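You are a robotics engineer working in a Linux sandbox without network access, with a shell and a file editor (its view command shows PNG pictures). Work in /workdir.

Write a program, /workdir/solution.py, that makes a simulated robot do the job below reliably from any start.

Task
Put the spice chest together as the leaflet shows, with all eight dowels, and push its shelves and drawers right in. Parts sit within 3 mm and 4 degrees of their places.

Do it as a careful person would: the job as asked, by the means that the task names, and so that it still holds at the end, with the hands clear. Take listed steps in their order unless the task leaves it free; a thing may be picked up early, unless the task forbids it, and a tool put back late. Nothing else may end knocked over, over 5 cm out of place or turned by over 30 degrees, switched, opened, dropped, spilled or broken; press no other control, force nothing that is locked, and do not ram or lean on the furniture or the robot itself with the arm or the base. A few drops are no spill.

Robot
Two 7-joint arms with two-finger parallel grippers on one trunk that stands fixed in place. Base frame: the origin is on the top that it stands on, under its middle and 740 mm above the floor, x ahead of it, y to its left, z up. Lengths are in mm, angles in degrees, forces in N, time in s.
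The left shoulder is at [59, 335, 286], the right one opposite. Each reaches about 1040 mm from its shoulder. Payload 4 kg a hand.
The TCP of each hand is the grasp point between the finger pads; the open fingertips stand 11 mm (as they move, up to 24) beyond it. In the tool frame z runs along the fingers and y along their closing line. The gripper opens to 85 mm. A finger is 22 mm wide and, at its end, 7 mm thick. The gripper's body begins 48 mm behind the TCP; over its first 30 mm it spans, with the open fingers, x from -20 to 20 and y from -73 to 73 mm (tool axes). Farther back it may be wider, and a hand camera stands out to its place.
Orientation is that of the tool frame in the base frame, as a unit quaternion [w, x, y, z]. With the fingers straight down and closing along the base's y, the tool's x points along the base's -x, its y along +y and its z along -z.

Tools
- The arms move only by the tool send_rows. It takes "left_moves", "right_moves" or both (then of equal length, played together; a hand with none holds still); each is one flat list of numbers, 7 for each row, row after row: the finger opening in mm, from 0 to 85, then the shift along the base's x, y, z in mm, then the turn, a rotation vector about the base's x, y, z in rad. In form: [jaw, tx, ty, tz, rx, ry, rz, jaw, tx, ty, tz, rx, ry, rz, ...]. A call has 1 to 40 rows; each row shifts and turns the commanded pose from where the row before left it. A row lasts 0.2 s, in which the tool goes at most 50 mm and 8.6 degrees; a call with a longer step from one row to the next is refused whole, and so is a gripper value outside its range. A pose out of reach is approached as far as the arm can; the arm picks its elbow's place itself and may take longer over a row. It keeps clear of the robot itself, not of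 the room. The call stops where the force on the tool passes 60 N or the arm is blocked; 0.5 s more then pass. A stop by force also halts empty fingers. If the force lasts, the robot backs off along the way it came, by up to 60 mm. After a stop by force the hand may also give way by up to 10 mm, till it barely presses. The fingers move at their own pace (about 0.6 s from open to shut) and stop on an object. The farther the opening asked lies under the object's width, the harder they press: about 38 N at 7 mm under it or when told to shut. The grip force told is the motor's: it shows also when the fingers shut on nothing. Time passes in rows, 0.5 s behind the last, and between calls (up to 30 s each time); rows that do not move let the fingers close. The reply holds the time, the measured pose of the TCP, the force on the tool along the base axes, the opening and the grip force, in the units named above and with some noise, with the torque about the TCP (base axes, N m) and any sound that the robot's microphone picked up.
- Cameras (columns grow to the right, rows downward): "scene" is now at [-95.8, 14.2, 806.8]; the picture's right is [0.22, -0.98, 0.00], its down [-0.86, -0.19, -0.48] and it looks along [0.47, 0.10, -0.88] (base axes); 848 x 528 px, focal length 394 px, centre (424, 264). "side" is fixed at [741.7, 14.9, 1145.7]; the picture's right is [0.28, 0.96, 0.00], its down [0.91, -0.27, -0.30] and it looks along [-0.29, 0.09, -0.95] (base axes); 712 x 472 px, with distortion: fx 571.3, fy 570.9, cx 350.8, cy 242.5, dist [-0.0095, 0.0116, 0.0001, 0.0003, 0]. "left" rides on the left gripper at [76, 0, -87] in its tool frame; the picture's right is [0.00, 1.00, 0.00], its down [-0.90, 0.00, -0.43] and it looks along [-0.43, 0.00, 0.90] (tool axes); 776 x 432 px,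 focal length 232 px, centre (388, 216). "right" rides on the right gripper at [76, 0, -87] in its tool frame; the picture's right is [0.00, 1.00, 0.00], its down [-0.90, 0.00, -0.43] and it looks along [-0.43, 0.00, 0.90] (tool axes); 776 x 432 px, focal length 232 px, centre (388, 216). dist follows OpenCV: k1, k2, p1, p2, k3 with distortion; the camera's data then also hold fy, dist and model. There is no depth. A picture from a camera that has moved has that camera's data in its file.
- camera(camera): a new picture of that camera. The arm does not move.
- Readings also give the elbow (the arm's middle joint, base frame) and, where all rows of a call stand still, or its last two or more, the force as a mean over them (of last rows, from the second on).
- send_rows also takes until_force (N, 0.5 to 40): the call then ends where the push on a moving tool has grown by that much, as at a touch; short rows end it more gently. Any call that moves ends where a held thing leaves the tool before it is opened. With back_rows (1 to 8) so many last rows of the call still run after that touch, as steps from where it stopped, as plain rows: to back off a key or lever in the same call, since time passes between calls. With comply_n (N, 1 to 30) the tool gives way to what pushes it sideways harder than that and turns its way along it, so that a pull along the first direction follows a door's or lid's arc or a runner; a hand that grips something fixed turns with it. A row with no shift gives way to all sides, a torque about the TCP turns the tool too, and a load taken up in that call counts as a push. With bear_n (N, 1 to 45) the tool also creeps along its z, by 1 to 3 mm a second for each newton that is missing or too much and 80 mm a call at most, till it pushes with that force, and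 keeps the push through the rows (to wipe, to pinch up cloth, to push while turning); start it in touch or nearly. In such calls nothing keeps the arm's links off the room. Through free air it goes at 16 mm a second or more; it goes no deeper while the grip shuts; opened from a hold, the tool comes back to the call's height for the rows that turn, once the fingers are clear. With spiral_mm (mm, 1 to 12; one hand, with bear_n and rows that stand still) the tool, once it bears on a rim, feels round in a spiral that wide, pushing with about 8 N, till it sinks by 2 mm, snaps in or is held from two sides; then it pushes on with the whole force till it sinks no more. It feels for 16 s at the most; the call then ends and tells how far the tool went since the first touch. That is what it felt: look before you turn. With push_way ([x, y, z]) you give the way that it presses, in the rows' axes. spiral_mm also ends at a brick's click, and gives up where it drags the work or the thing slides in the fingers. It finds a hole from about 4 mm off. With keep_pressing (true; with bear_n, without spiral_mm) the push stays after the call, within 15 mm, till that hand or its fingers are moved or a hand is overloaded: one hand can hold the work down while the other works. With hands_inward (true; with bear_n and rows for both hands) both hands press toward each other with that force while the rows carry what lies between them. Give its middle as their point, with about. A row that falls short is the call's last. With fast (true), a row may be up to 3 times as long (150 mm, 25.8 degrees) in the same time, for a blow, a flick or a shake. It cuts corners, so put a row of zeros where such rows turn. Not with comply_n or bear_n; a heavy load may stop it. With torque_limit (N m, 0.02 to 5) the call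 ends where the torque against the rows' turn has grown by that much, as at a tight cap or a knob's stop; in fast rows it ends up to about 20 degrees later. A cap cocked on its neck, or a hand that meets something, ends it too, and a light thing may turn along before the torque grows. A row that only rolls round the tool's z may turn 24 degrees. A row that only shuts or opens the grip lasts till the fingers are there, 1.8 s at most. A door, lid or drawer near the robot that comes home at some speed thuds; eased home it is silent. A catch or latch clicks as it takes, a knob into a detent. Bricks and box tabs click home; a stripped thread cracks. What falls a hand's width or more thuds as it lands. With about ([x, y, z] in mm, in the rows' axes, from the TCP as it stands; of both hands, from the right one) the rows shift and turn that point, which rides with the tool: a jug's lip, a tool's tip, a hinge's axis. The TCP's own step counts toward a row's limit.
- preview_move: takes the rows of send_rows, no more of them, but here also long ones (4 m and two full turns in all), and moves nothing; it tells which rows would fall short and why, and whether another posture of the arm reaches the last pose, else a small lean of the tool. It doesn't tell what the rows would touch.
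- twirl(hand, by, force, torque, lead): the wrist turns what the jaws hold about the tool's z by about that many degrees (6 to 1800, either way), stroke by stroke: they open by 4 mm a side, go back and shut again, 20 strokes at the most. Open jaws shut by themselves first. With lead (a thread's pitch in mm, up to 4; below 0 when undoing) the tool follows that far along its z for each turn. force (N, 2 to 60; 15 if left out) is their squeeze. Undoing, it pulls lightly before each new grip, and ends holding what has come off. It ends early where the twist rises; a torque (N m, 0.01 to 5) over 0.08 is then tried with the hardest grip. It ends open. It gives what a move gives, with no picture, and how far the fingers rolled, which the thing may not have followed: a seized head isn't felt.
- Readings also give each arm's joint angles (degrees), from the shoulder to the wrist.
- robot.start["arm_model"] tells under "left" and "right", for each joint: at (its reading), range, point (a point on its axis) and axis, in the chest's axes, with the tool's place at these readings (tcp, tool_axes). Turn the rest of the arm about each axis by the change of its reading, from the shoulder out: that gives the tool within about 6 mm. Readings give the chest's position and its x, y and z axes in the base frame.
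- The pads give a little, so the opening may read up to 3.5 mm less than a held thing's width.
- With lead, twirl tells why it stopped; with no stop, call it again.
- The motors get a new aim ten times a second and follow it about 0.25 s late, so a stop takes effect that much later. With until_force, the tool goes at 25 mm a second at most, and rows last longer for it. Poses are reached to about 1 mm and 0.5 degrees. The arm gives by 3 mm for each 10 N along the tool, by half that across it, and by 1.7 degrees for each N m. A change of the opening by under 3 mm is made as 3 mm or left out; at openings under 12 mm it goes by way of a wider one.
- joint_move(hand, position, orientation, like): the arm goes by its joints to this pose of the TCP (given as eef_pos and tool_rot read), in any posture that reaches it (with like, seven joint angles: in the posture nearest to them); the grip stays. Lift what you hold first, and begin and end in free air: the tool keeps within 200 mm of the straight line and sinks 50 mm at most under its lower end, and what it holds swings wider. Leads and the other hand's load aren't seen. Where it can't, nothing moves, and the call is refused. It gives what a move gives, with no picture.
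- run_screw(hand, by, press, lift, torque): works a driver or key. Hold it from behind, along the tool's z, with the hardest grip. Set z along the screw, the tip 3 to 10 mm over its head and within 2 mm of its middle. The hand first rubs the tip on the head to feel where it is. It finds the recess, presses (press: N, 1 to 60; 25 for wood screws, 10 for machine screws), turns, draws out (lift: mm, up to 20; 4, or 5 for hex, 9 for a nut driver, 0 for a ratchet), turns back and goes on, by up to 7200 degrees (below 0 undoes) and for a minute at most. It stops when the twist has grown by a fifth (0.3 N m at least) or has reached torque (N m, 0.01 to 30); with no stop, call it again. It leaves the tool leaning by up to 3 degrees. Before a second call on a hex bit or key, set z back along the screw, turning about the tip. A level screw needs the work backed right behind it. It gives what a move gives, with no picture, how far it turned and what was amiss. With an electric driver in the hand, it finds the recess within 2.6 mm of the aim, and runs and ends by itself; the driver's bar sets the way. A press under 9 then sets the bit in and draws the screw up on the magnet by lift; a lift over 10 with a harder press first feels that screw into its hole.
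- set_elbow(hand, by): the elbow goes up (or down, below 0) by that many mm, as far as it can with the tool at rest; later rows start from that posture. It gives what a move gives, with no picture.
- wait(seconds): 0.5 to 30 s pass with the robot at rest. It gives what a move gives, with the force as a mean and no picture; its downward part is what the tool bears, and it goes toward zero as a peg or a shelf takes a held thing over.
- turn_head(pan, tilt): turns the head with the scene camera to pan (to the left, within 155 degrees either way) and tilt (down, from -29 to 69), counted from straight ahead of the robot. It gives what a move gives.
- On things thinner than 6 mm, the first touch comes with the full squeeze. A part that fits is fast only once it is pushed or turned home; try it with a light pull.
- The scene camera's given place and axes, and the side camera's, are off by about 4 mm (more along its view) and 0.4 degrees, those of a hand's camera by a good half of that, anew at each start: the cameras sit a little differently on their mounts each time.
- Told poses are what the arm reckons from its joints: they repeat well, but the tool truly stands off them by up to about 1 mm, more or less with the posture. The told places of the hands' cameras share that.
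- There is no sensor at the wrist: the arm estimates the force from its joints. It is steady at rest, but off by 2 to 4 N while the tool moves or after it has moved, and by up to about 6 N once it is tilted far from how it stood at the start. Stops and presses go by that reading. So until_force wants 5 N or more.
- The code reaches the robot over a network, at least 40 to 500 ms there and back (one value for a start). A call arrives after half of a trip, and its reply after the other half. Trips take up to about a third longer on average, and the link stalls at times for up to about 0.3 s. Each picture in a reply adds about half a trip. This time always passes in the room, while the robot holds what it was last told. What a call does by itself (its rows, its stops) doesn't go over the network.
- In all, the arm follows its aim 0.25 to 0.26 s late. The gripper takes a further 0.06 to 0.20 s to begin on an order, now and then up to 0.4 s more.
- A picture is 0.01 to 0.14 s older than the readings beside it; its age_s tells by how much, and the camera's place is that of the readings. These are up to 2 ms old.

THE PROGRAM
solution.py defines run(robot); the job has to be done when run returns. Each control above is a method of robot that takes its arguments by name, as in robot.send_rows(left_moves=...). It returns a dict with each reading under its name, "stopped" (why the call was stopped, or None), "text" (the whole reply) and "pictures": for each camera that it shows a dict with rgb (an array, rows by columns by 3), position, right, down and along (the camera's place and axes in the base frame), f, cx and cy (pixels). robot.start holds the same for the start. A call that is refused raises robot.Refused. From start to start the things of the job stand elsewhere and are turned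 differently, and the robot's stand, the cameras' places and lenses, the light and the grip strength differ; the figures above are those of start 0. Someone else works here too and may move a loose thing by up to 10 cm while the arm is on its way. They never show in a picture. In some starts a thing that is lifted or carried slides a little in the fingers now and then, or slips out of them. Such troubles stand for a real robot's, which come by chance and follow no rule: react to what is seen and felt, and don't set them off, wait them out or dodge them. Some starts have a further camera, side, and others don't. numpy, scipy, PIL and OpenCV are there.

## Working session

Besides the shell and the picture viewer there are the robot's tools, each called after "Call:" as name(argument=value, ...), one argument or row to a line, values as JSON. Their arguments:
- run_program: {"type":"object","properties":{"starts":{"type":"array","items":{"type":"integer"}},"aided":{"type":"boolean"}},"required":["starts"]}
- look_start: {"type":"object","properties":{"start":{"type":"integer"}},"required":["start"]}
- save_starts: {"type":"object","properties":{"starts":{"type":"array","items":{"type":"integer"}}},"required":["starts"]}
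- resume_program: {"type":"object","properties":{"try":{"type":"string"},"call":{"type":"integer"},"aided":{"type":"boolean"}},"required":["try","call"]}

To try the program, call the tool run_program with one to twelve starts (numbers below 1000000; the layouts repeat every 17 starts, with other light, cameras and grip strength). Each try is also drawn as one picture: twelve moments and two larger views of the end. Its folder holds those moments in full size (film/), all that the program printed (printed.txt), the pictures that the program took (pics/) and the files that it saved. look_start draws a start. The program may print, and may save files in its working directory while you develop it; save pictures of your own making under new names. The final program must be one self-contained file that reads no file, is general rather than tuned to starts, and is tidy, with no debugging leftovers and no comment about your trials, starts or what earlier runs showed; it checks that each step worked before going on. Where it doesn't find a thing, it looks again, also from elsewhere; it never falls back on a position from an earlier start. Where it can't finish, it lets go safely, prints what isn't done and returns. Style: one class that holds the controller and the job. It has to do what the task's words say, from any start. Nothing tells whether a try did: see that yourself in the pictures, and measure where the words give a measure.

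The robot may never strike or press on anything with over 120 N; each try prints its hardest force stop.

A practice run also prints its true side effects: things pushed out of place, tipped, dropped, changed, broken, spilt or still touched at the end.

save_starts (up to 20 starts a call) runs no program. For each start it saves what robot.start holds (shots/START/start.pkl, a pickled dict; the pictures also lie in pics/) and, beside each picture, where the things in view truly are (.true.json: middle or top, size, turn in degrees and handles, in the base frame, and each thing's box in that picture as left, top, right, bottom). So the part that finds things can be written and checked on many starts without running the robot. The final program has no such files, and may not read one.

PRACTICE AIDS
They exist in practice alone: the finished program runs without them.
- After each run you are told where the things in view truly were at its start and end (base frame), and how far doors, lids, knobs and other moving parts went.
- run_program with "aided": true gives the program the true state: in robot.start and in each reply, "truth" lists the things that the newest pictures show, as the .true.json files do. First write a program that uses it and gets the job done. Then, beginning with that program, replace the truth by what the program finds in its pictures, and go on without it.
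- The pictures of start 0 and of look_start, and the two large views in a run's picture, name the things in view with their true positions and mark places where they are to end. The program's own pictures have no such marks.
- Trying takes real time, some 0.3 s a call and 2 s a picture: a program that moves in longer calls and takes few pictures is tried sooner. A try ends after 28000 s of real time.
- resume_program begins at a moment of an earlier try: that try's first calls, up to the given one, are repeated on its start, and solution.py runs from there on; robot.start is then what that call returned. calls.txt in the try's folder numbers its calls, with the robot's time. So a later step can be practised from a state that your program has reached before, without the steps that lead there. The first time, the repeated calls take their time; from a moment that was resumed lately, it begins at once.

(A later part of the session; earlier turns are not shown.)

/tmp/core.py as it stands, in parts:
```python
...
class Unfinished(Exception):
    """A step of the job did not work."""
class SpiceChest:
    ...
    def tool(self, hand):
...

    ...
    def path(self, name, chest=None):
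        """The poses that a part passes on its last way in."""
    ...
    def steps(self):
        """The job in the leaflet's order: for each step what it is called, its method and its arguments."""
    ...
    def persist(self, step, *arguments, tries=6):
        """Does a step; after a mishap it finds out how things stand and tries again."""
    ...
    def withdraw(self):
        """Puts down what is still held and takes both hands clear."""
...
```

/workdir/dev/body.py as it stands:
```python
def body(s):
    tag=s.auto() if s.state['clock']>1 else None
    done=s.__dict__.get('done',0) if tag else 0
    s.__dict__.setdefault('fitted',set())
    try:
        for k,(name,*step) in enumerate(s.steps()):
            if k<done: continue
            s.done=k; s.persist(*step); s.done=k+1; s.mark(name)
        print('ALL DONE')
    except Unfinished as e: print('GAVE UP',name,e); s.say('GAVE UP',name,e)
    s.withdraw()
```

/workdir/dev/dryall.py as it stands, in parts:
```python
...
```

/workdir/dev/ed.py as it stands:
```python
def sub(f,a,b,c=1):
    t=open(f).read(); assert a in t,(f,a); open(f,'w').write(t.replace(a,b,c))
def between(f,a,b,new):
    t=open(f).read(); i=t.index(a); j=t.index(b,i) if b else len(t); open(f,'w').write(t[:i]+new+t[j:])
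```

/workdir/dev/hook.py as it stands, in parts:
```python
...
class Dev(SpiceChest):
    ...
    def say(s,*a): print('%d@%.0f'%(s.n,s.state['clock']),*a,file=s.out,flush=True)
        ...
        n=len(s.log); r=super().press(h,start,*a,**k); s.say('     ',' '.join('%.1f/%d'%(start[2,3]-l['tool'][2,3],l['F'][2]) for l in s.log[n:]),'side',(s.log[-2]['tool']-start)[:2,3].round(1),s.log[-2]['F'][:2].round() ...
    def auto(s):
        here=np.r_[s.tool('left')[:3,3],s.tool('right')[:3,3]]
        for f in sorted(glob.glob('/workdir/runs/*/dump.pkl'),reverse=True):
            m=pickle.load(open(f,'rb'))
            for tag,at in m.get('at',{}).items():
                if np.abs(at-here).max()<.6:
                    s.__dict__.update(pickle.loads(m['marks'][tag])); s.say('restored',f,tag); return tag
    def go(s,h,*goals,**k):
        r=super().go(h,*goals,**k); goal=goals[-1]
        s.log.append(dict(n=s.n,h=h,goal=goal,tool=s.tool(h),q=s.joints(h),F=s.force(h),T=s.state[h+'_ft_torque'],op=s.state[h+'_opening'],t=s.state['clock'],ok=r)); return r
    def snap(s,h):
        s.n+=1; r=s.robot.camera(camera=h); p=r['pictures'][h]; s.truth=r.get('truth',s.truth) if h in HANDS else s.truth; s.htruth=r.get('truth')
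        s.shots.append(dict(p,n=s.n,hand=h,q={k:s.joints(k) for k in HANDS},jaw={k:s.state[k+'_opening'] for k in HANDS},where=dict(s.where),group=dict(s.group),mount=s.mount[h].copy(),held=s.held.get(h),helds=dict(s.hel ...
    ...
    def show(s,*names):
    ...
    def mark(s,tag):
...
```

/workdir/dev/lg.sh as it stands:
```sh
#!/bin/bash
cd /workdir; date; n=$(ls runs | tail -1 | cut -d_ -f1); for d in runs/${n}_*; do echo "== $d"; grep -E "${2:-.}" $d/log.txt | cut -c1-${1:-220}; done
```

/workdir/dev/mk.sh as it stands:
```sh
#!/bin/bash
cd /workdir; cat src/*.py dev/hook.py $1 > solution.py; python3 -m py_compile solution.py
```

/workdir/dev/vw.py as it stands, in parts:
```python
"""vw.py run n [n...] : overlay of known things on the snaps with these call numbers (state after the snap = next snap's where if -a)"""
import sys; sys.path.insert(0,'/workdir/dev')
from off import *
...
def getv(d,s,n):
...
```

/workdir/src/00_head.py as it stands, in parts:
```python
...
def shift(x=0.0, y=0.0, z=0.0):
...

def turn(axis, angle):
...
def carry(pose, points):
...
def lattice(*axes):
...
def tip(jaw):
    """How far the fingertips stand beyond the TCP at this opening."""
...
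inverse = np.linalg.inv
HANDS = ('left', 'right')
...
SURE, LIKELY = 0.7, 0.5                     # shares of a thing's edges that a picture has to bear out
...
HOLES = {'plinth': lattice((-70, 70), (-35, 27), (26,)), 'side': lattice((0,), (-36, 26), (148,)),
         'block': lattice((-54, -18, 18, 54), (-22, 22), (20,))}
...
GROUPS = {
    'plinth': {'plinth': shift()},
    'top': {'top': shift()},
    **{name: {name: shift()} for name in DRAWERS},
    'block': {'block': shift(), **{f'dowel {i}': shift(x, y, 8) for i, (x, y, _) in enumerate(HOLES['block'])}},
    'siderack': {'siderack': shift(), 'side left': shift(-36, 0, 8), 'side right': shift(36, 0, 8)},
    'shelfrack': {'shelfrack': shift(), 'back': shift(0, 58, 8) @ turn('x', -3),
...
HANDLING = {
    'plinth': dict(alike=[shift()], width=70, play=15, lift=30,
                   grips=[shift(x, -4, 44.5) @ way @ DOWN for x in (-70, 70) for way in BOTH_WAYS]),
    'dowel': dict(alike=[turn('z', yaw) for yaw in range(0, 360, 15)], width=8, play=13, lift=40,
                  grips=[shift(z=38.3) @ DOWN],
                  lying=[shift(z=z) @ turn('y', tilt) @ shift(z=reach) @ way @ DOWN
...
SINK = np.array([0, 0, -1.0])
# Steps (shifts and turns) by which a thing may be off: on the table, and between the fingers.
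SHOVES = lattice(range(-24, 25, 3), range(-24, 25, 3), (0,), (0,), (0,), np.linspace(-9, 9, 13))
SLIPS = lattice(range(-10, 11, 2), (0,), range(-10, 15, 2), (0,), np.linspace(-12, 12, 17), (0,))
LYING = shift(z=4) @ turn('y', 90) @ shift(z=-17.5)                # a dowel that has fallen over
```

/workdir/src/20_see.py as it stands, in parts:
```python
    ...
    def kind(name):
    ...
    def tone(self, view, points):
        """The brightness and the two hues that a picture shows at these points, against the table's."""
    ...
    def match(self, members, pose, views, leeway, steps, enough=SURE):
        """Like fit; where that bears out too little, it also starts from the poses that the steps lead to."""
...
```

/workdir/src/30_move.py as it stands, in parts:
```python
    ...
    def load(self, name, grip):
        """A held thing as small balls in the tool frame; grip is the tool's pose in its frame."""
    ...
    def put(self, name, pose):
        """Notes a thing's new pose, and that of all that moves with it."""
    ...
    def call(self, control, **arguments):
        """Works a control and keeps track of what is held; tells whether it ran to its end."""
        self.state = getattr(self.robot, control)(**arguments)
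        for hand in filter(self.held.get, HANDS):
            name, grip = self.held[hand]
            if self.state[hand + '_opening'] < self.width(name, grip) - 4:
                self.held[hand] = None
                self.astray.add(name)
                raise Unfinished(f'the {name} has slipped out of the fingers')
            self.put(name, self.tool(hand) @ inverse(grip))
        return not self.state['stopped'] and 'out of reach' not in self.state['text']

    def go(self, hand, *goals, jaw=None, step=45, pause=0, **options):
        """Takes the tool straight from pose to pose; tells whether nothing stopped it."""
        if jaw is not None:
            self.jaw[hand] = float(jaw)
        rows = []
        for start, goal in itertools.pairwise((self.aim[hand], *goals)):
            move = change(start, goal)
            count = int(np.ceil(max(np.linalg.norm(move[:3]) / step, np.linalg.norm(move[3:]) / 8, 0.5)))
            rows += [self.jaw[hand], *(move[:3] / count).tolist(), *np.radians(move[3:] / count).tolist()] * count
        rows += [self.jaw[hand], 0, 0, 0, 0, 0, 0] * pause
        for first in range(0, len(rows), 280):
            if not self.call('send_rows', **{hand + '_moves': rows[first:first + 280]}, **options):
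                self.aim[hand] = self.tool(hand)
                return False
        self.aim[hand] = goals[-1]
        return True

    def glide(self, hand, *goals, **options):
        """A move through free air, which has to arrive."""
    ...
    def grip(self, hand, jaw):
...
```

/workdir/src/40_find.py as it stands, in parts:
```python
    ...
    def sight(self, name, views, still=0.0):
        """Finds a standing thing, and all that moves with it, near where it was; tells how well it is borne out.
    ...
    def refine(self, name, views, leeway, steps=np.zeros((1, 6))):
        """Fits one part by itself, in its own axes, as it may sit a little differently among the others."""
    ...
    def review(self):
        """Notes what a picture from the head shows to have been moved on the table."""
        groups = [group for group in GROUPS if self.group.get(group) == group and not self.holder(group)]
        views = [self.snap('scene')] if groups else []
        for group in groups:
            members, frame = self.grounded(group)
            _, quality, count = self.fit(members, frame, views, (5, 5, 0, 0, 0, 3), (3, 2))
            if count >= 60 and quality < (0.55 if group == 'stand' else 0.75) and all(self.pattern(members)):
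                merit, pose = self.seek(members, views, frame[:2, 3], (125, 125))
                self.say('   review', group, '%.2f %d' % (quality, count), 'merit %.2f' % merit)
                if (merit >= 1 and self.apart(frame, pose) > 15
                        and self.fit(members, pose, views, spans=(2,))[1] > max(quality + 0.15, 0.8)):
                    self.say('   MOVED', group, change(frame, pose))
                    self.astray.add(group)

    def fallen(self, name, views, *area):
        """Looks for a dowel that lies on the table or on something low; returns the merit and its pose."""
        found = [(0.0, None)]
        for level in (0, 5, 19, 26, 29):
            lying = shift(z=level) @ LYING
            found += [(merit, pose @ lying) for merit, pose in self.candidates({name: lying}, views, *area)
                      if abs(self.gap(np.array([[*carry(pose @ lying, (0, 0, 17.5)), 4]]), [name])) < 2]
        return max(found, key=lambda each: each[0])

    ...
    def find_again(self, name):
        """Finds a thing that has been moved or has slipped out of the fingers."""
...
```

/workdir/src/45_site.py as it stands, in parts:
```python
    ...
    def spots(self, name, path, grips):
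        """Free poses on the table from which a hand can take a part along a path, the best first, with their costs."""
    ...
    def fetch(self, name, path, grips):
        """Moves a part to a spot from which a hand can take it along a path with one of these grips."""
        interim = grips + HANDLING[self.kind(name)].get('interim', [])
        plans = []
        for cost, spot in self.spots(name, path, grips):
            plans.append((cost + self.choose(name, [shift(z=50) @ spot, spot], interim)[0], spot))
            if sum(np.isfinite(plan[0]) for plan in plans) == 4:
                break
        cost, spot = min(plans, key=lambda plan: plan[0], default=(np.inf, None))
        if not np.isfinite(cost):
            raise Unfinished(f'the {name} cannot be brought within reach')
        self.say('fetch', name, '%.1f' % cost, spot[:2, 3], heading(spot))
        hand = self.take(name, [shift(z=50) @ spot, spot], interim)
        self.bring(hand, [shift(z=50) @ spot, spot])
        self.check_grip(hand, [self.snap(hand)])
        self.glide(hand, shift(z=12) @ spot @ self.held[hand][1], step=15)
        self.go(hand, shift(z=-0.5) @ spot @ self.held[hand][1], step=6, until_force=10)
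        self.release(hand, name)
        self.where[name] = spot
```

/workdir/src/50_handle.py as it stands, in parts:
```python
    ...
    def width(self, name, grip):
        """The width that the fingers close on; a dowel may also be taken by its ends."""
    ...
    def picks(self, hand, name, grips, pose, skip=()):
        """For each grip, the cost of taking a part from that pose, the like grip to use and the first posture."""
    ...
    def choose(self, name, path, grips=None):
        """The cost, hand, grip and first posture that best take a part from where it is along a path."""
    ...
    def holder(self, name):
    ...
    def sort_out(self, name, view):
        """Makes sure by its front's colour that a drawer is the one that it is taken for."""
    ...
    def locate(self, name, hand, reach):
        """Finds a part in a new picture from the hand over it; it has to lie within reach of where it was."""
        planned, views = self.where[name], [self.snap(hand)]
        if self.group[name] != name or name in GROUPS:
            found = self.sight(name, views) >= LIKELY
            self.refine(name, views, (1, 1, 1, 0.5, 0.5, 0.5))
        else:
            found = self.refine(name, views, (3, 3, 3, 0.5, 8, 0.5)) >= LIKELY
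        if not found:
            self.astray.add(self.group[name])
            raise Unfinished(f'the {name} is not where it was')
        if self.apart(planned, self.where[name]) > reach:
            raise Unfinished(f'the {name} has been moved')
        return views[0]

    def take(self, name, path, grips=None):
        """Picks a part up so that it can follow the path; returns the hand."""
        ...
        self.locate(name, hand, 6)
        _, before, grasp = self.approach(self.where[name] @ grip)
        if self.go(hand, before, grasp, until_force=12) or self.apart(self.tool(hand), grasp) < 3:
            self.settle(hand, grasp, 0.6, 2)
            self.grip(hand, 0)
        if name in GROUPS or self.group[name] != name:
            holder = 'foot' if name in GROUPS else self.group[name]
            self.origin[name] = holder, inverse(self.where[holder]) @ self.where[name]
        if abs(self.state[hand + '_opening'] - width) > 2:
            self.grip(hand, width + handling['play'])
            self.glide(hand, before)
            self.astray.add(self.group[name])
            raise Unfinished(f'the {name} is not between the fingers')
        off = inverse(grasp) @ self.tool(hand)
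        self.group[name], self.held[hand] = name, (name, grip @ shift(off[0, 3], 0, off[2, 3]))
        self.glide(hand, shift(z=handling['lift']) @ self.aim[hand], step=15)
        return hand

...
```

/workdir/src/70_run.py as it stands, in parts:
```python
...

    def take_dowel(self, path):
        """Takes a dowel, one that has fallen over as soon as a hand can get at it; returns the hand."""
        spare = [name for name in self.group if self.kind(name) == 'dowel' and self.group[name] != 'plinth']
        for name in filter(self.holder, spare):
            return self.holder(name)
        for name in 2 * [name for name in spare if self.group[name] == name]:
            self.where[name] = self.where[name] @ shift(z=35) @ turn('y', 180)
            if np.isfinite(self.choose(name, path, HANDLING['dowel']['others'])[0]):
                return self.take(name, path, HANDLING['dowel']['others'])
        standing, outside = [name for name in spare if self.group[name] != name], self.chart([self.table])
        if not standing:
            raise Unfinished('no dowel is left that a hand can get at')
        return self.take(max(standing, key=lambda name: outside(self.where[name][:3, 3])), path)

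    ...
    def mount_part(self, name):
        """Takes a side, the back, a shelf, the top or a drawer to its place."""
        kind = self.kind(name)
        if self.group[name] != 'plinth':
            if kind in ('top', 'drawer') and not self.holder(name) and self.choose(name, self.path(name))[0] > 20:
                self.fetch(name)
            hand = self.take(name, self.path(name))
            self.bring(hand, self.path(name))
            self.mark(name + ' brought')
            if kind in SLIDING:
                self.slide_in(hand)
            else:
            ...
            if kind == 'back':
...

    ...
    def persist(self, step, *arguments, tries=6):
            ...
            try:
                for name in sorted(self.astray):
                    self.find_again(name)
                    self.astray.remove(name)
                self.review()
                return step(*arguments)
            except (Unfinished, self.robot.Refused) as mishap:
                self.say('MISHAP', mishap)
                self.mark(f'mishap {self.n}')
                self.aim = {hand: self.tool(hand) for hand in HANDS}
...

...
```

```bash
cd /workdir && python3 - <<'E'
import sys; sys.path.insert(0,'dev')
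from ed import *
T='src/50_handle.py'
sub(T,"""        if abs(self.state[hand + '_opening'] - width) > 2:
            self.grip(hand, width + handling['play'])
            self.glide(hand, before)
            self.astray.add(self.group[name])
            raise Unfinished(f'the {name} is not between the fingers')
        off = inverse(grasp) @ self.tool(hand)
        self.group[name], self.held[hand] = name, (name, grip @ shift(off[0, 3], 0, off[2, 3]))
""","""        group, self.group[name] = self.group[name], name
        if abs(self.state[hand + '_opening'] - width) > 2:
            self.astray |= {group, name}
            self.grip(hand, width + handling['play'])
            self.glide(hand, before)
            raise Unfinished(f'the {name} is not between the fingers')
        off = inverse(grasp) @ self.tool(hand)
        self.held[hand] = name, grip @ shift(off[0, 3], 0, off[2, 3])
""")
sub(T,"found = self.refine(name, views, (3, 3, 3, 0.5, 8, 0.5)) >= LIKELY","found = self.refine(name, views, (0.3, 3, 3, 8, 0.5, 0), ROLLS) >= SURE")
sub('src/00_head.py',"# Steps (shifts and turns) by which a thing may be off: on the table, and between the fingers.","# Steps (shifts and turns) by which a thing may be off: on the table, between the fingers, and a lying dowel.")
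sub('src/00_head.py',"LYING = shift","ROLLS = lattice((0,), range(-12, 13, 2), (-3, 0, 3), range(-15, 16, 5), (0,), (0,))\nLYING = shift")
sub('src/30_move.py',"""            if self.state[hand + '_opening'] < self.width(name, grip) - 4:
                self.held[hand] = None
                self.astray.add(name)
                raise Unfinished(f'the {name} has slipped out of the fingers')
            self.put(name, self.tool(hand) @ inverse(grip))
""","""            self.put(name, self.tool(hand) @ inverse(grip))
            if self.state[hand + '_opening'] < self.width(name, grip) - 4:
                self.held[hand] = None
                self.astray.add(name)
                raise Unfinished(f'the {name} has slipped out of the fingers')
""")
S='src/45_site.py'
sub(S,'''along a path with one of these grips."""''','''along a path; tells whether it found one."""''')
sub(S,"            raise Unfinished(f'the {name} cannot be brought within reach')\n","            return False\n")
sub(S,"        self.where[name] = spot\n","        self.where[name] = spot\n        return True\n")
R='src/70_run.py'
between(R,"    def take_dowel(self, path):","        standing, outside",'''    def either_end(self, name, path, grips):
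        """Tells whether a hand can take a lying dowel along a path, with one end or the other first."""
        for _ in range(2):
            if np.isfinite(self.choose(name, path, grips)[0]):
                return True
            self.where[name] = self.where[name] @ shift(z=35) @ turn('y', 180)
        return False

    def take_dowel(self, path):
        """Takes a dowel, one that has fallen over as soon as a hand can get at it; returns the hand."""
        spare = [name for name in self.group if self.kind(name) == 'dowel' and self.group[name] != 'plinth']
        grips = HANDLING['dowel']['lying']
        for name in (name for name in spare if self.group[name] == name):
            if self.holder(name) or self.either_end(name, path, grips) or self.fetch(name, path, grips):
                return self.take(name, path, grips)
''')
sub(R,"self.fetch(name)","self.fetch(name, self.path(name), HANDLING[kind]['grips'])")
sub(R,"""                for name in sorted(self.astray):
                    self.find_again(name)
                    self.astray.remove(name)
                self.review()
""","""                self.review()
                for name in sorted(self.astray, key=lambda name: (name not in GROUPS, name)):
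                    self.find_again(name)
                    self.astray.remove(name)
""")
sub(R,"tries=6","tries=8")
sub('src/40_find.py',"        groups = [group for group in GROUPS if self.group.get(group) == group and not self.holder(group)]\n",
"        groups = [group for group in GROUPS\n                  if self.group.get(group) == group and not self.holder(group) and group not in self.astray]\n")
E
cat > /tmp/t.py <<'E'
import sys; sys.path.insert(0,'/workdir/dev')
from vw import *
d,s=load('024_start62'); V,v=getv(d,s,603); s.__dict__.update(pickle.loads(d['marks']['mishap 604']))
name='dowel 7'
G=HANDLING['dowel']
for g in G['interim']: print(carry(g,[(-11,0,tip(35)),(11,0,tip(35))]).round(1).tolist(), g[:3,1], s.width(name,g))
mouth=s.where['side right']@shift(*HOLES['side'][1]); path=[mouth@shift(z=z) for z in (35,3,-10)]
for h in HANDS:
    c,g,p=s.picks(h,name,G['lying']+G['interim'],s.where[name]); print(h,c)
t=time.time(); sp=s.spots(name,path,G['lying']); print(time.time()-t,[(round(c),p[:2,3]) for c,p in sp[:5]])
t=time.time(); print([s.choose(name,[shift(z=50)@p,p],G['lying']+G['interim'])[:2] for c,p in sp[:3]],time.time()-t)
for n in (568,571,584,600,557):
    V,v=getv(d,s,n); print(s.tone(V,carry(s.where[name],[(0,0,35)])))
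for run in ('024_start51','024_start53','024_start54','024_start58','020_start35'):
    d,s=load(run); s.say=lambda *a:print(*a)
    import re
    for l in open(f'/workdir/runs/{run}/log.txt'):
        m=re.match(r'(\d+)@\d+    sight (drawer \w+) (left|right)',l)
        if m:
            try: V,v=getv(d,s,int(m[1])); s.say=lambda *a:None; s.sight(m[2],[V]); s.say=print; s.sort_out(m[2],V)
            except Exception as e: print('EXC',repr(e))
E
OMP_NUM_THREADS=1 python3 /tmp/t.py
```

```text
[[11.0, 3.1, 17.5], [-11.0, 3.1, 17.5]] [0. 0. 1.] 35
[[-11.0, 3.1, 17.5], [11.0, 3.1, 17.5]] [-0. -0. -1.] 35
[[4.0, 1.5, 17.5], [-18.0, 1.5, 17.5]] [0. 0. 1.] 35
[[-18.0, 1.5, 17.5], [4.0, 1.5, 17.5]] [-0. -0. -1.] 35
[[18.0, 1.5, 17.5], [-4.0, 1.5, 17.5]] [0. 0. 1.] 35
[[-4.0, 1.5, 17.5], [18.0, 1.5, 17.5]] [-0. -0. -1.] 35
left [inf inf inf inf inf inf inf inf inf inf inf inf]
right [  inf   inf   inf   inf   inf   inf 22.53   inf 25.99   inf  2.11  4.35]
16.546674013137817 [(15, array([309.84, 291.25])), (18, array([ 325. , -192.5])), (19, array([ 325. , -192.5])), (20, array([ 207.5, -225. ])), (21, array([182.5, 325. ]))]
[(np.float64(5.579675462754644), 'right'), (np.float64(9.355507504984521), 'right'), (np.float64(9.355507504984521), 'right')] 9.033546924591064
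[-1.64  0.1  -0.01]
[-1.64  0.12 -0.02]
[-2.04  0.06 -0.02]
[-1.96  0.08 -0.01]
[0.25 0.38 0.06]
   hue drawer yellow drawer yellow [-0.13  0.4   0.22] [0.02 0.9  0.27]
   hue drawer green drawer green [-0.11 -0.37  0.2 ] [0.31 0.11 0.25]
   hue drawer red drawer red [-0.32  0.25 -0.3 ] [-0.04  0.71 -0.25]
   hue drawer red drawer red [-0.3   0.26 -0.3 ] [-0.02  0.73 -0.25]
   hue drawer yellow drawer yellow [0.19 0.29 0.2 ] [0.27 0.83 0.26]
   hue drawer green drawer green [-0.13 -0.34  0.21] [0.15 0.12 0.26]
   hue drawer red drawer red [-0.33  0.23 -0.29] [-0.03  0.69 -0.24]
   hue drawer red drawer red [-0.19  0.27 -0.31] [-0.07  0.76 -0.26]
   hue drawer green drawer green [-0.31 -0.31  0.23] [0.02 0.14 0.29]
   hue drawer yellow drawer yellow [-0.06  0.4   0.21] [0.22 0.84 0.25]
   hue drawer red drawer red [-0.27  0.23 -0.3 ] [-0.09  0.72 -0.25]
   hue drawer red drawer red [-0.3   0.2  -0.28] [ 0.06  0.62 -0.24]
   hue drawer yellow drawer yellow [0.   0.4  0.22] [0.04 0.93 0.28]
   hue drawer green drawer green [-0.12 -0.35  0.19] [0.3  0.09 0.25]
   hue drawer red drawer red [-0.37  0.31 -0.3 ] [-0.01  0.75 -0.25]
   hue drawer red drawer red [-0.2   0.24 -0.29] [-0.05  0.72 -0.25]
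   hue drawer yellow drawer yellow [0.09 0.34 0.22] [0.18 0.86 0.28]
   hue drawer green drawer green [-0.09 -0.39  0.22] [0.04 0.11 0.27]
   hue drawer red drawer red [-0.28  0.23 -0.3 ] [-0.06  0.74 -0.25]
```

```bash
cd /workdir && dev/mk.sh dev/body.py
```

```text
(no output)
```

Call:
resume_program(
  try="024_start62",
  call=564,
  aided=true,
)

```text
start 62: the program ran to its end; ended at 1028 s after 184 calls; force stops 1, the hardest at 60 N; side effects: none; picture: runs/025_start62/film.png
truly, at the start (base frame, mm): chest plinth middle [494.0, -247.0, 13.0], turned 71.0 degrees; chest side middle [290.0, -370.0, 82.0], turned 109.0 degrees; chest side middle [267.0, -302.0, 82.0], turned -71.0 degrees; chest back middle [297.0, -545.0, 82.0], turned 102.0 degrees; chest shelf middle [414.0, -521.0, 62.0], turned 102.0 degrees; chest shelf middle [358.0, -533.0, 62.0], turned 102.0 degrees; fluted dowel middle [573.0, -512.0, 26.0], turned 93.0 degrees; fluted dowel middle [571.0, -476.0, 26.0], turned 93.0 degrees; fluted dowel middle [569.0, -440.0, 26.0], turned 93.0 degrees; fluted dowel middle [567.0, -404.0, 26.0], turned 93.0 degrees; fluted dowel middle [529.0, -514.0, 26.0], turned 93.0 degrees; fluted dowel middle [527.0, -478.0, 26.0], turned 93.0 degrees; fluted dowel middle [525.0, -442.0, 26.0], turned 93.0 degrees; fluted dowel middle [523.0, -406.0, 26.0], turned 93.0 degrees; chest top middle [427.0, 157.0, 27.0], turned 98.0 degrees; spice drawer middle [591.0, 110.0, 21.0], turned 96.0 degrees
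truly, at the end (base frame, mm): chest plinth middle [494.0, -234.0, 13.0], turned -12.0 degrees; chest side middle [415.0, -215.0, 100.0], turned -12.0 degrees; chest side middle [562.0, -248.0, 100.0], turned 168.0 degrees; chest back middle [504.0, -183.0, 100.0], turned 167.0 degrees; chest shelf middle [490.0, -238.0, 47.0], turned 168.0 degrees; chest shelf middle [490.0, -238.0, 55.0], turned -12.0 degrees; fluted dowel middle [417.0, -253.0, 28.0], turned -3.0 degrees; fluted dowel middle [430.0, -192.0, 28.0], turned 0.0 degrees; fluted dowel middle [554.0, -283.0, 28.0], turned 21.0 degrees; fluted dowel middle [458.0, -477.0, 4.0], turned -1.0 degrees; fluted dowel middle [568.0, -223.0, 28.0], turned 20.0 degrees; fluted dowel middle [387.0, -167.0, 4.0], turned 34.0 degrees; fluted dowel middle [555.0, -283.0, 169.0], turned 92.0 degrees; fluted dowel middle [529.0, -160.0, 4.0], turned -121.0 degrees; chest top middle [427.0, 157.0, 27.0], turned 98.0 degrees; spice drawer middle [591.0, 110.0, 21.0], turned 96.0 degrees
GAVE UP finding the parts the top was not found
```

```bash
cd /workdir && dev/lg.sh 170 | grep -v -E 'register|sight plinth|grip q|truth|corners|slid' | head -90
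```

```text
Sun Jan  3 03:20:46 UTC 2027
== runs/025_start62
21@751    seek ['plinth'] [0.97 0.75 0.76 0.68]
21@751    seek ['top'] [1.71 0.89 0.89 1.  ]
22@751    seek ['top'] [1.62 0.83 0.81 0.94]
22@751 MISHAP the top was not found
22@751 MARK mishap 22
23@751    seek ['plinth'] [1.14 0.92 0.89 0.85]
23@751    review plinth 0.48 149 merit 1.14
44@789    seek ['plinth'] [0.99 0.69 0.77 0.77]
44@789    seek ['top'] [1.72 0.88 0.9  1.03]
45@789    seek ['top'] [1.64 0.83 0.82 0.96]
45@789 MISHAP the top was not found
45@789 MARK mishap 45
46@789    seek ['plinth'] [1.13 0.93 0.91 0.83]
46@789    review plinth 0.49 149 merit 1.13
67@827    seek ['plinth'] [1.   0.68 0.76 0.64]
67@827    seek ['top'] [1.7  0.88 0.88 0.99]
68@827    seek ['top'] [1.64 0.85 0.82 0.94]
68@827 MISHAP the top was not found
68@827 MARK mishap 68
69@827    seek ['plinth'] [1.12 0.9  0.88 0.87]
69@827    review plinth 0.49 149 merit 1.12
90@864    seek ['plinth'] [0.97 0.76 0.64 0.79]
90@864    seek ['top'] [1.72 0.89 0.91 1.01]
91@864    seek ['top'] [1.66 0.85 0.83 0.95]
91@864 MISHAP the top was not found
91@864 MARK mishap 91
92@864    seek ['plinth'] [1.12 0.89 0.9  0.83]
92@864    review plinth 0.48 178 merit 1.12
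113@902    seek ['plinth'] [1.   0.71 0.73 0.76]
113@902    seek ['top'] [1.73 0.88 0.88 0.99]
114@902    seek ['top'] [1.65 0.81 0.82 0.95]
114@902 MISHAP the top was not found
114@902 MARK mishap 114
115@902    seek ['plinth'] [1.14 0.9  0.91 0.86]
115@902    review plinth 0.49 149 merit 1.14
136@940    seek ['plinth'] [0.96 0.76 0.68 0.77]
136@940    seek ['top'] [1.66 0.88 0.91 0.97]
137@940    seek ['top'] [1.6  0.84 0.83 0.92]
137@940 MISHAP the top was not found
137@940 MARK mishap 137
138@940    seek ['plinth'] [1.14 0.91 0.9  0.86]
138@940    review plinth 0.50 149 merit 1.14
159@978    seek ['plinth'] [0.97 0.72 0.73 0.64]
159@978    seek ['top'] [1.75 0.89 0.91 1.03]
160@978    seek ['top'] [1.67 0.85 0.82 0.97]
160@978 MISHAP the top was not found
160@978 MARK mishap 160
161@978    seek ['plinth'] [1.13 0.91 0.91 0.84]
161@978    review plinth 0.46 149 merit 1.13
182@1014    seek ['plinth'] [0.98 0.72 0.76 0.76]
182@1014    seek ['top'] [1.7  0.89 0.88 1.01]
183@1014    seek ['top'] [1.64 0.84 0.83 0.95]
183@1014 MISHAP the top was not found
183@1014 MARK mishap 183
183@1014 GAVE UP finding the parts the top was not found
```

```bash
cd /workdir && python3 - <<'E'
import sys; sys.path.insert(0,'dev')
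from ed import *
between('dev/hook.py',"    def auto(s):","    def go(s,h",'''    def auto(s):
        import re
        here=np.r_[s.tool('left')[:3,3],s.tool('right')[:3,3]]; C=[]
        for f in sorted(glob.glob('/workdir/runs/*/log.txt'),reverse=True):
            tags=[m[2] for l in open(f) if (m:=re.match(r'\\d+@(\\d+) MARK (.*)',l)) and abs(int(m[1])-s.state['clock'])<2]
            if not tags: continue
            m=pickle.load(open(f.replace('log.txt','dump.pkl'),'rb'))
            C+=[(np.abs(m['at'][t]-here).max(),f,t,m['marks'][t]) for t in tags]
            if C and min(C)[0]<1: break
        e,f,tag,state=min(C); assert e<15,e
        s.__dict__.update(pickle.loads(state)); s.say('restored',f,tag,e); s.aim={h:s.tool(h) for h in HANDS} if e>1 else s.aim; return tag
''')
E
dev/mk.sh dev/body.py; sed -n '561,566p' runs/024_start62/calls.txt; grep -n "1046\|1047" runs/024_start57/calls.txt; ls runs/*/log.txt | wc -l; for d in runs/*/; do [ -f $d/log.txt ] && [ ! -f $d/dump.pkl ] && echo nodump $d; done
```

```text
561 721.1 s send_rows
562 723.6 s send_rows
563 724.9 s joint_move
564 725.0 s camera
565 728.9 s joint_move
566 730.3 s send_rows
609:609 1046.9 s send_rows
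610:610 1047.6 s camera
28
```

Call:
resume_program(
  try="024_start62",
  call=564,
  aided=true,
)

```text
start 62: the program ran to its end; ended at 721 s after 0 calls; force stops 0; side effects: chest dowel is still touched; picture: runs/026_start62/film.png
truly, at the start (base frame, mm): chest plinth middle [494.0, -247.0, 13.0], turned 71.0 degrees; chest side middle [290.0, -370.0, 82.0], turned 109.0 degrees; chest side middle [267.0, -302.0, 82.0], turned -71.0 degrees; chest back middle [297.0, -545.0, 82.0], turned 102.0 degrees; chest shelf middle [414.0, -521.0, 62.0], turned 102.0 degrees; chest shelf middle [358.0, -533.0, 62.0], turned 102.0 degrees; fluted dowel middle [573.0, -512.0, 26.0], turned 93.0 degrees; fluted dowel middle [571.0, -476.0, 26.0], turned 93.0 degrees; fluted dowel middle [569.0, -440.0, 26.0], turned 93.0 degrees; fluted dowel middle [567.0, -404.0, 26.0], turned 93.0 degrees; fluted dowel middle [529.0, -514.0, 26.0], turned 93.0 degrees; fluted dowel middle [527.0, -478.0, 26.0], turned 93.0 degrees; fluted dowel middle [525.0, -442.0, 26.0], turned 93.0 degrees; fluted dowel middle [523.0, -406.0, 26.0], turned 93.0 degrees; chest top middle [427.0, 157.0, 27.0], turned 98.0 degrees; spice drawer middle [591.0, 110.0, 21.0], turned 96.0 degrees
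truly, at the end (base frame, mm): chest plinth middle [494.0, -234.0, 13.0], turned -12.0 degrees; chest side middle [415.0, -215.0, 100.0], turned -12.0 degrees; chest side middle [562.0, -248.0, 100.0], turned 168.0 degrees; chest back middle [504.0, -183.0, 100.0], turned 167.0 degrees; chest shelf middle [490.0, -238.0, 55.0], turned -12.0 degrees; fluted dowel middle [458.0, -477.0, 4.0], turned -1.0 degrees; fluted dowel middle [387.0, -167.0, 4.0], turned 34.0 degrees; fluted dowel middle [569.0, -221.0, 227.0], turned 136.0 degrees; chest top middle [427.0, 157.0, 27.0], turned 98.0 degrees; spice drawer middle [591.0, 110.0, 21.0], turned 96.0 degrees; spice drawer middle [366.0, -38.0, 21.0], turned 64.0 degrees; spice drawer middle [540.0, -55.0, 21.0], turned 175.0 degrees; dowel block middle [548.0, -459.0, 10.0], turned 93.0 degrees; side rack middle [278.0, -336.0, 15.0], turned 109.0 degrees; panel rack middle [358.0, -533.0, 14.0], turned 102.0 degrees
FAILED AssertionError(np.float64(118.0))
```

```bash
cd /workdir && dev/lg.sh 170 | grep -v -E 'register|sight plinth|grip q|truth|corners|slid' | head -70
```

```text
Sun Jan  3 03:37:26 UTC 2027
== runs/026_start62
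0@721 Traceback (most recent call last):
  File "solution.py", line 1870, in run
    try: body(s)
         ~~~~^^^
  File "solution.py", line 1875, in body
    tag=s.auto() if s.state['clock']>1 else None
        ~~~~~~^^
  File "solution.py", line 1848, in auto
    e,f,tag,state=min(C); assert e<15,e
                                 ^^^^
AssertionError: 118.0
```

```bash
cd /workdir && python3 - <<'E'
import sys; sys.path.insert(0,'dev')
from ed import *
sub('src/40_find.py',"for level in (0, 5, 19, 26, 29):","for level in LEVELS:")
sub('src/00_head.py',"LYING = shift","LEVELS = (0, 5, 19, 26, 29, 130)                                   # heights of the flat tops that it may lie on\nLYING = shift")
E
cat > dev/body_drop.py <<'E'
def body(s):
    bring=s.bring; drops=[0]; rng=np.random.default_rng(int(abs(s.tool('left')[0,3])*10))
    def bad(hand,path):
        name=s.held[hand][0]
        if s.kind(name)=='dowel' and s.held[hand][1][2,2]<-.9 and drops[0]:
            drops[0]=0; u=rng.uniform(.15,.7); p=s.where[name][:2,3]*(1-u)+path[0][:2,3]*u
            for z in range(int(rng.uniform(60,140)),330,30):
                try: bring(hand,[shift(*p,z+10),shift(*p,z)]); break
                except Unfinished as e:
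                    if not s.held[hand]: raise
            s.say('DROP at',p,z)
            s.held[hand]=None; s.grip(hand,40); s.astray.add(name)
            raise Unfinished('test drop')
        return bring(hand,path)
    Dev.bring=lambda self,h,p: bad(h,p)
    for k,(name,*step) in enumerate(s.steps()):
        drops[0]=name in ('dowel 3 of the plinth','dowel 2 of the side left','dowel 2 of the side right')
        try: s.done=k; s.persist(*step); s.done=k+1; s.mark(name)
        except Unfinished as e:
            print('GAVE UP',name,e); s.say('GAVE UP',name,e); s.show('fluted')
            if not name.startswith('dowel'): break
            for h in HANDS:
                if s.held[h]: s.withdraw()
            for n in [n for n in s.astray if s.kind(n)=='dowel']: s.astray.remove(n); del s.where[n],s.group[n]
    else: print('ALL DONE')
    s.withdraw()
E
dev/mk.sh dev/body_drop.py; OMP_NUM_THREADS=1 timeout 500 python3 dev/dryall.py 19 2>&1 | tail -12 | cut -c1-200
```

```text
== 19 0s clock 0: 0 !! Traceback (most recent call last):
  File "/workdir/dev/dryall.py", line 8, in one
    for k,(name,step) in enumerate(s.steps()):
          ^^^^^^^^^^^
ValueError: too many values to unpack (expected 2)
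```

```bash
cd /workdir && ls && wc -l src/*.py && cat dev/mk.sh && cat dev/body.py && cat dev/hook.py && cat dev/lg.sh
```

```text
__pycache__
dev
pics
runs
shots
solution.py
src
start0
   165 src/00_head.py
   141 src/10_arm.py
   233 src/20_see.py
   123 src/25_search.py
   262 src/30_move.py
   220 src/40_find.py
   210 src/45_site.py
   140 src/50_handle.py
   189 src/60_job.py
   135 src/70_run.py
  1818 total
#!/bin/bash
cd /workdir; cat src/*.py dev/hook.py $1 > solution.py; python3 -m py_compile solution.py
def body(s):
    tag=s.auto() if s.state['clock']>1 else None
    done=s.__dict__.get('done',0) if tag else 0
    s.__dict__.setdefault('fitted',set())
    try:
        for k,(name,*step) in enumerate(s.steps()):
            if k<done: continue
            s.done=k; s.persist(*step); s.done=k+1; s.mark(name)
        print('ALL DONE')
    except Unfinished as e: print('GAVE UP',name,e); s.say('GAVE UP',name,e)
    s.withdraw()


import pickle, time, glob
np.set_printoptions(precision=2,suppress=True,linewidth=220)
MID={'dowel':(0,0,17.5),'side':(0,0,74),'back':(0,0,73.5),'shelf':(0,0,4),'top':(0,0,27),'drawer':(0,-9,21.5),'plinth':(0,0,13)}
class Dev(SpiceChest):
    last=None
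    def __init__(s,robot):
        s.log=[]; s.shots=[]; s.truth=robot.start.get('truth'); s.n=0; s.out=open('log.txt','w'); s.marks={}; s.at={}
        super().__init__(robot)
    def say(s,*a): print('%d@%.0f'%(s.n,s.state['clock']),*a,file=s.out,flush=True)
    def call(s,control,**k):
        s.n+=1
        try: ok=super().call(control,**k)
        except Unfinished: s.say('LOST',control,s.state['stopped'],[(h,s.tool(h)[:3,3].round()) for h in HANDS],[l[:100] for l in s.state['text'].split('\n') if 'sound' in l or 'thud' in l]); raise
        if not ok: s.say('STOP',control,s.state['stopped'],[l[:160] for l in s.state['text'].split('\n') if not l.startswith(('left_','right_','chest ','head ','clock','left joints','right joints','stopped'))])
        return ok
    def rep(s,a,start):
        s.say('     '+' | '.join('%.1f %s %s'%((inverse(start)@l['tool'])[2,3],(change(start,l['tool'])[:3]@start[:3,:2]).round(1),(l['F']@start[:3,:3]).round().astype(int)) for l in s.log[a:]).replace('  ',' ').replace('[ ','['))
    def press(s,h,start,*a,**k):
        n=len(s.log); r=super().press(h,start,*a,**k); s.say('     ',' '.join('%.1f/%d'%(start[2,3]-l['tool'][2,3],l['F'][2]) for l in s.log[n:]),'side',(s.log[-2]['tool']-start)[:2,3].round(1),s.log[-2]['F'][:2].round()); return r
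    def auto(s):
        import re
        here=np.r_[s.tool('left')[:3,3],s.tool('right')[:3,3]]; C=[]
        for f in sorted(glob.glob('/workdir/runs/*/log.txt'),reverse=True):
            tags=[m[2] for l in open(f) if (m:=re.match(r'\d+@(\d+) MARK (.*)',l)) and abs(int(m[1])-s.state['clock'])<2]
            if not tags: continue
            m=pickle.load(open(f.replace('log.txt','dump.pkl'),'rb'))
            C+=[(np.abs(m['at'][t]-here).max(),f,t,m['marks'][t]) for t in tags]
            if C and min(C)[0]<1: break
        e,f,tag,state=min(C); assert e<15,e
        s.__dict__.update(pickle.loads(state)); s.say('restored',f,tag,e); s.aim={h:s.tool(h) for h in HANDS} if e>1 else s.aim; return tag
    def go(s,h,*goals,**k):
        r=super().go(h,*goals,**k); goal=goals[-1]
        s.log.append(dict(n=s.n,h=h,goal=goal,tool=s.tool(h),q=s.joints(h),F=s.force(h),T=s.state[h+'_ft_torque'],op=s.state[h+'_opening'],t=s.state['clock'],ok=r)); return r
    def snap(s,h):
        s.n+=1; r=s.robot.camera(camera=h); p=r['pictures'][h]; s.truth=r.get('truth',s.truth) if h in HANDS else s.truth; s.htruth=r.get('truth')
        s.shots.append(dict(p,n=s.n,hand=h,q={k:s.joints(k) for k in HANDS},jaw={k:s.state[k+'_opening'] for k in HANDS},where=dict(s.where),group=dict(s.group),mount=s.mount[h].copy(),held=s.held.get(h),helds=dict(s.held),tool=s.tool(h) if h in HANDS else None,tools={k:s.tool(k) for k in HANDS},truth=s.htruth))
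        if h in HANDS and s.held[h] and s.truth and s.held[h][0]!=s.last:
            name=s.held[h][0]; k=s.kind(name); c=carry(s.where[name],MID[k]); T=[t for t in s.truth if k in t['name']]
            if T: t=min(T,key=lambda t:np.linalg.norm(t['centre']-c)); s.say('   HELD off',name,((t['centre']-c)@s.tool(h)[:3,:3]).round(1),'yaw',round((t['yaw']-heading(s.where[name])+45)%90-45),'tilt',t['tilt'])
        if h in HANDS: s.last=s.held[h] and s.held[h][0]
        return s.view(h,p)
    def show(s,*names):
        s.say('   truth',[(t['name'][-6:],[int(v) for v in t['centre']],int(t['yaw']),t['tilt'],t['foot_top_z']) for t in s.truth or [] if any(n in t['name'] for n in names)])
    def mark(s,tag):
        s.marks[tag]=pickle.dumps({k:v for k,v in s.__dict__.items() if k not in('robot','state','log','shots','out','marks','at','outlines','truth')}); s.at[tag]=np.r_[s.tool('left')[:3,3],s.tool('right')[:3,3]]; s.say('MARK',tag)
    def restore(s,f,tag): s.__dict__.update(pickle.loads(pickle.load(open(f,'rb'))['marks'][tag]))
    def dump(s): pickle.dump(dict(start={k:v for k,v in s.robot.start.items() if k!='pictures'},views=s.shots,log=s.log,marks=s.marks,at=s.at),open('dump.pkl','wb'))
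def xy(T): return np.r_[T[:3,3],heading(T)]
def run(robot):
    s=Dev(robot)
    try: body(s)
    except BaseException as e:
        import traceback; s.say(traceback.format_exc()[-1500:]); print('FAILED',repr(e)[:200])
    finally: s.dump()
#!/bin/bash
cd /workdir; date; n=$(ls runs | tail -1 | cut -d_ -f1); for d in runs/${n}_*; do echo "== $d"; grep -E "${2:-.}" $d/log.txt | cut -c1-${1:-220}; done
```

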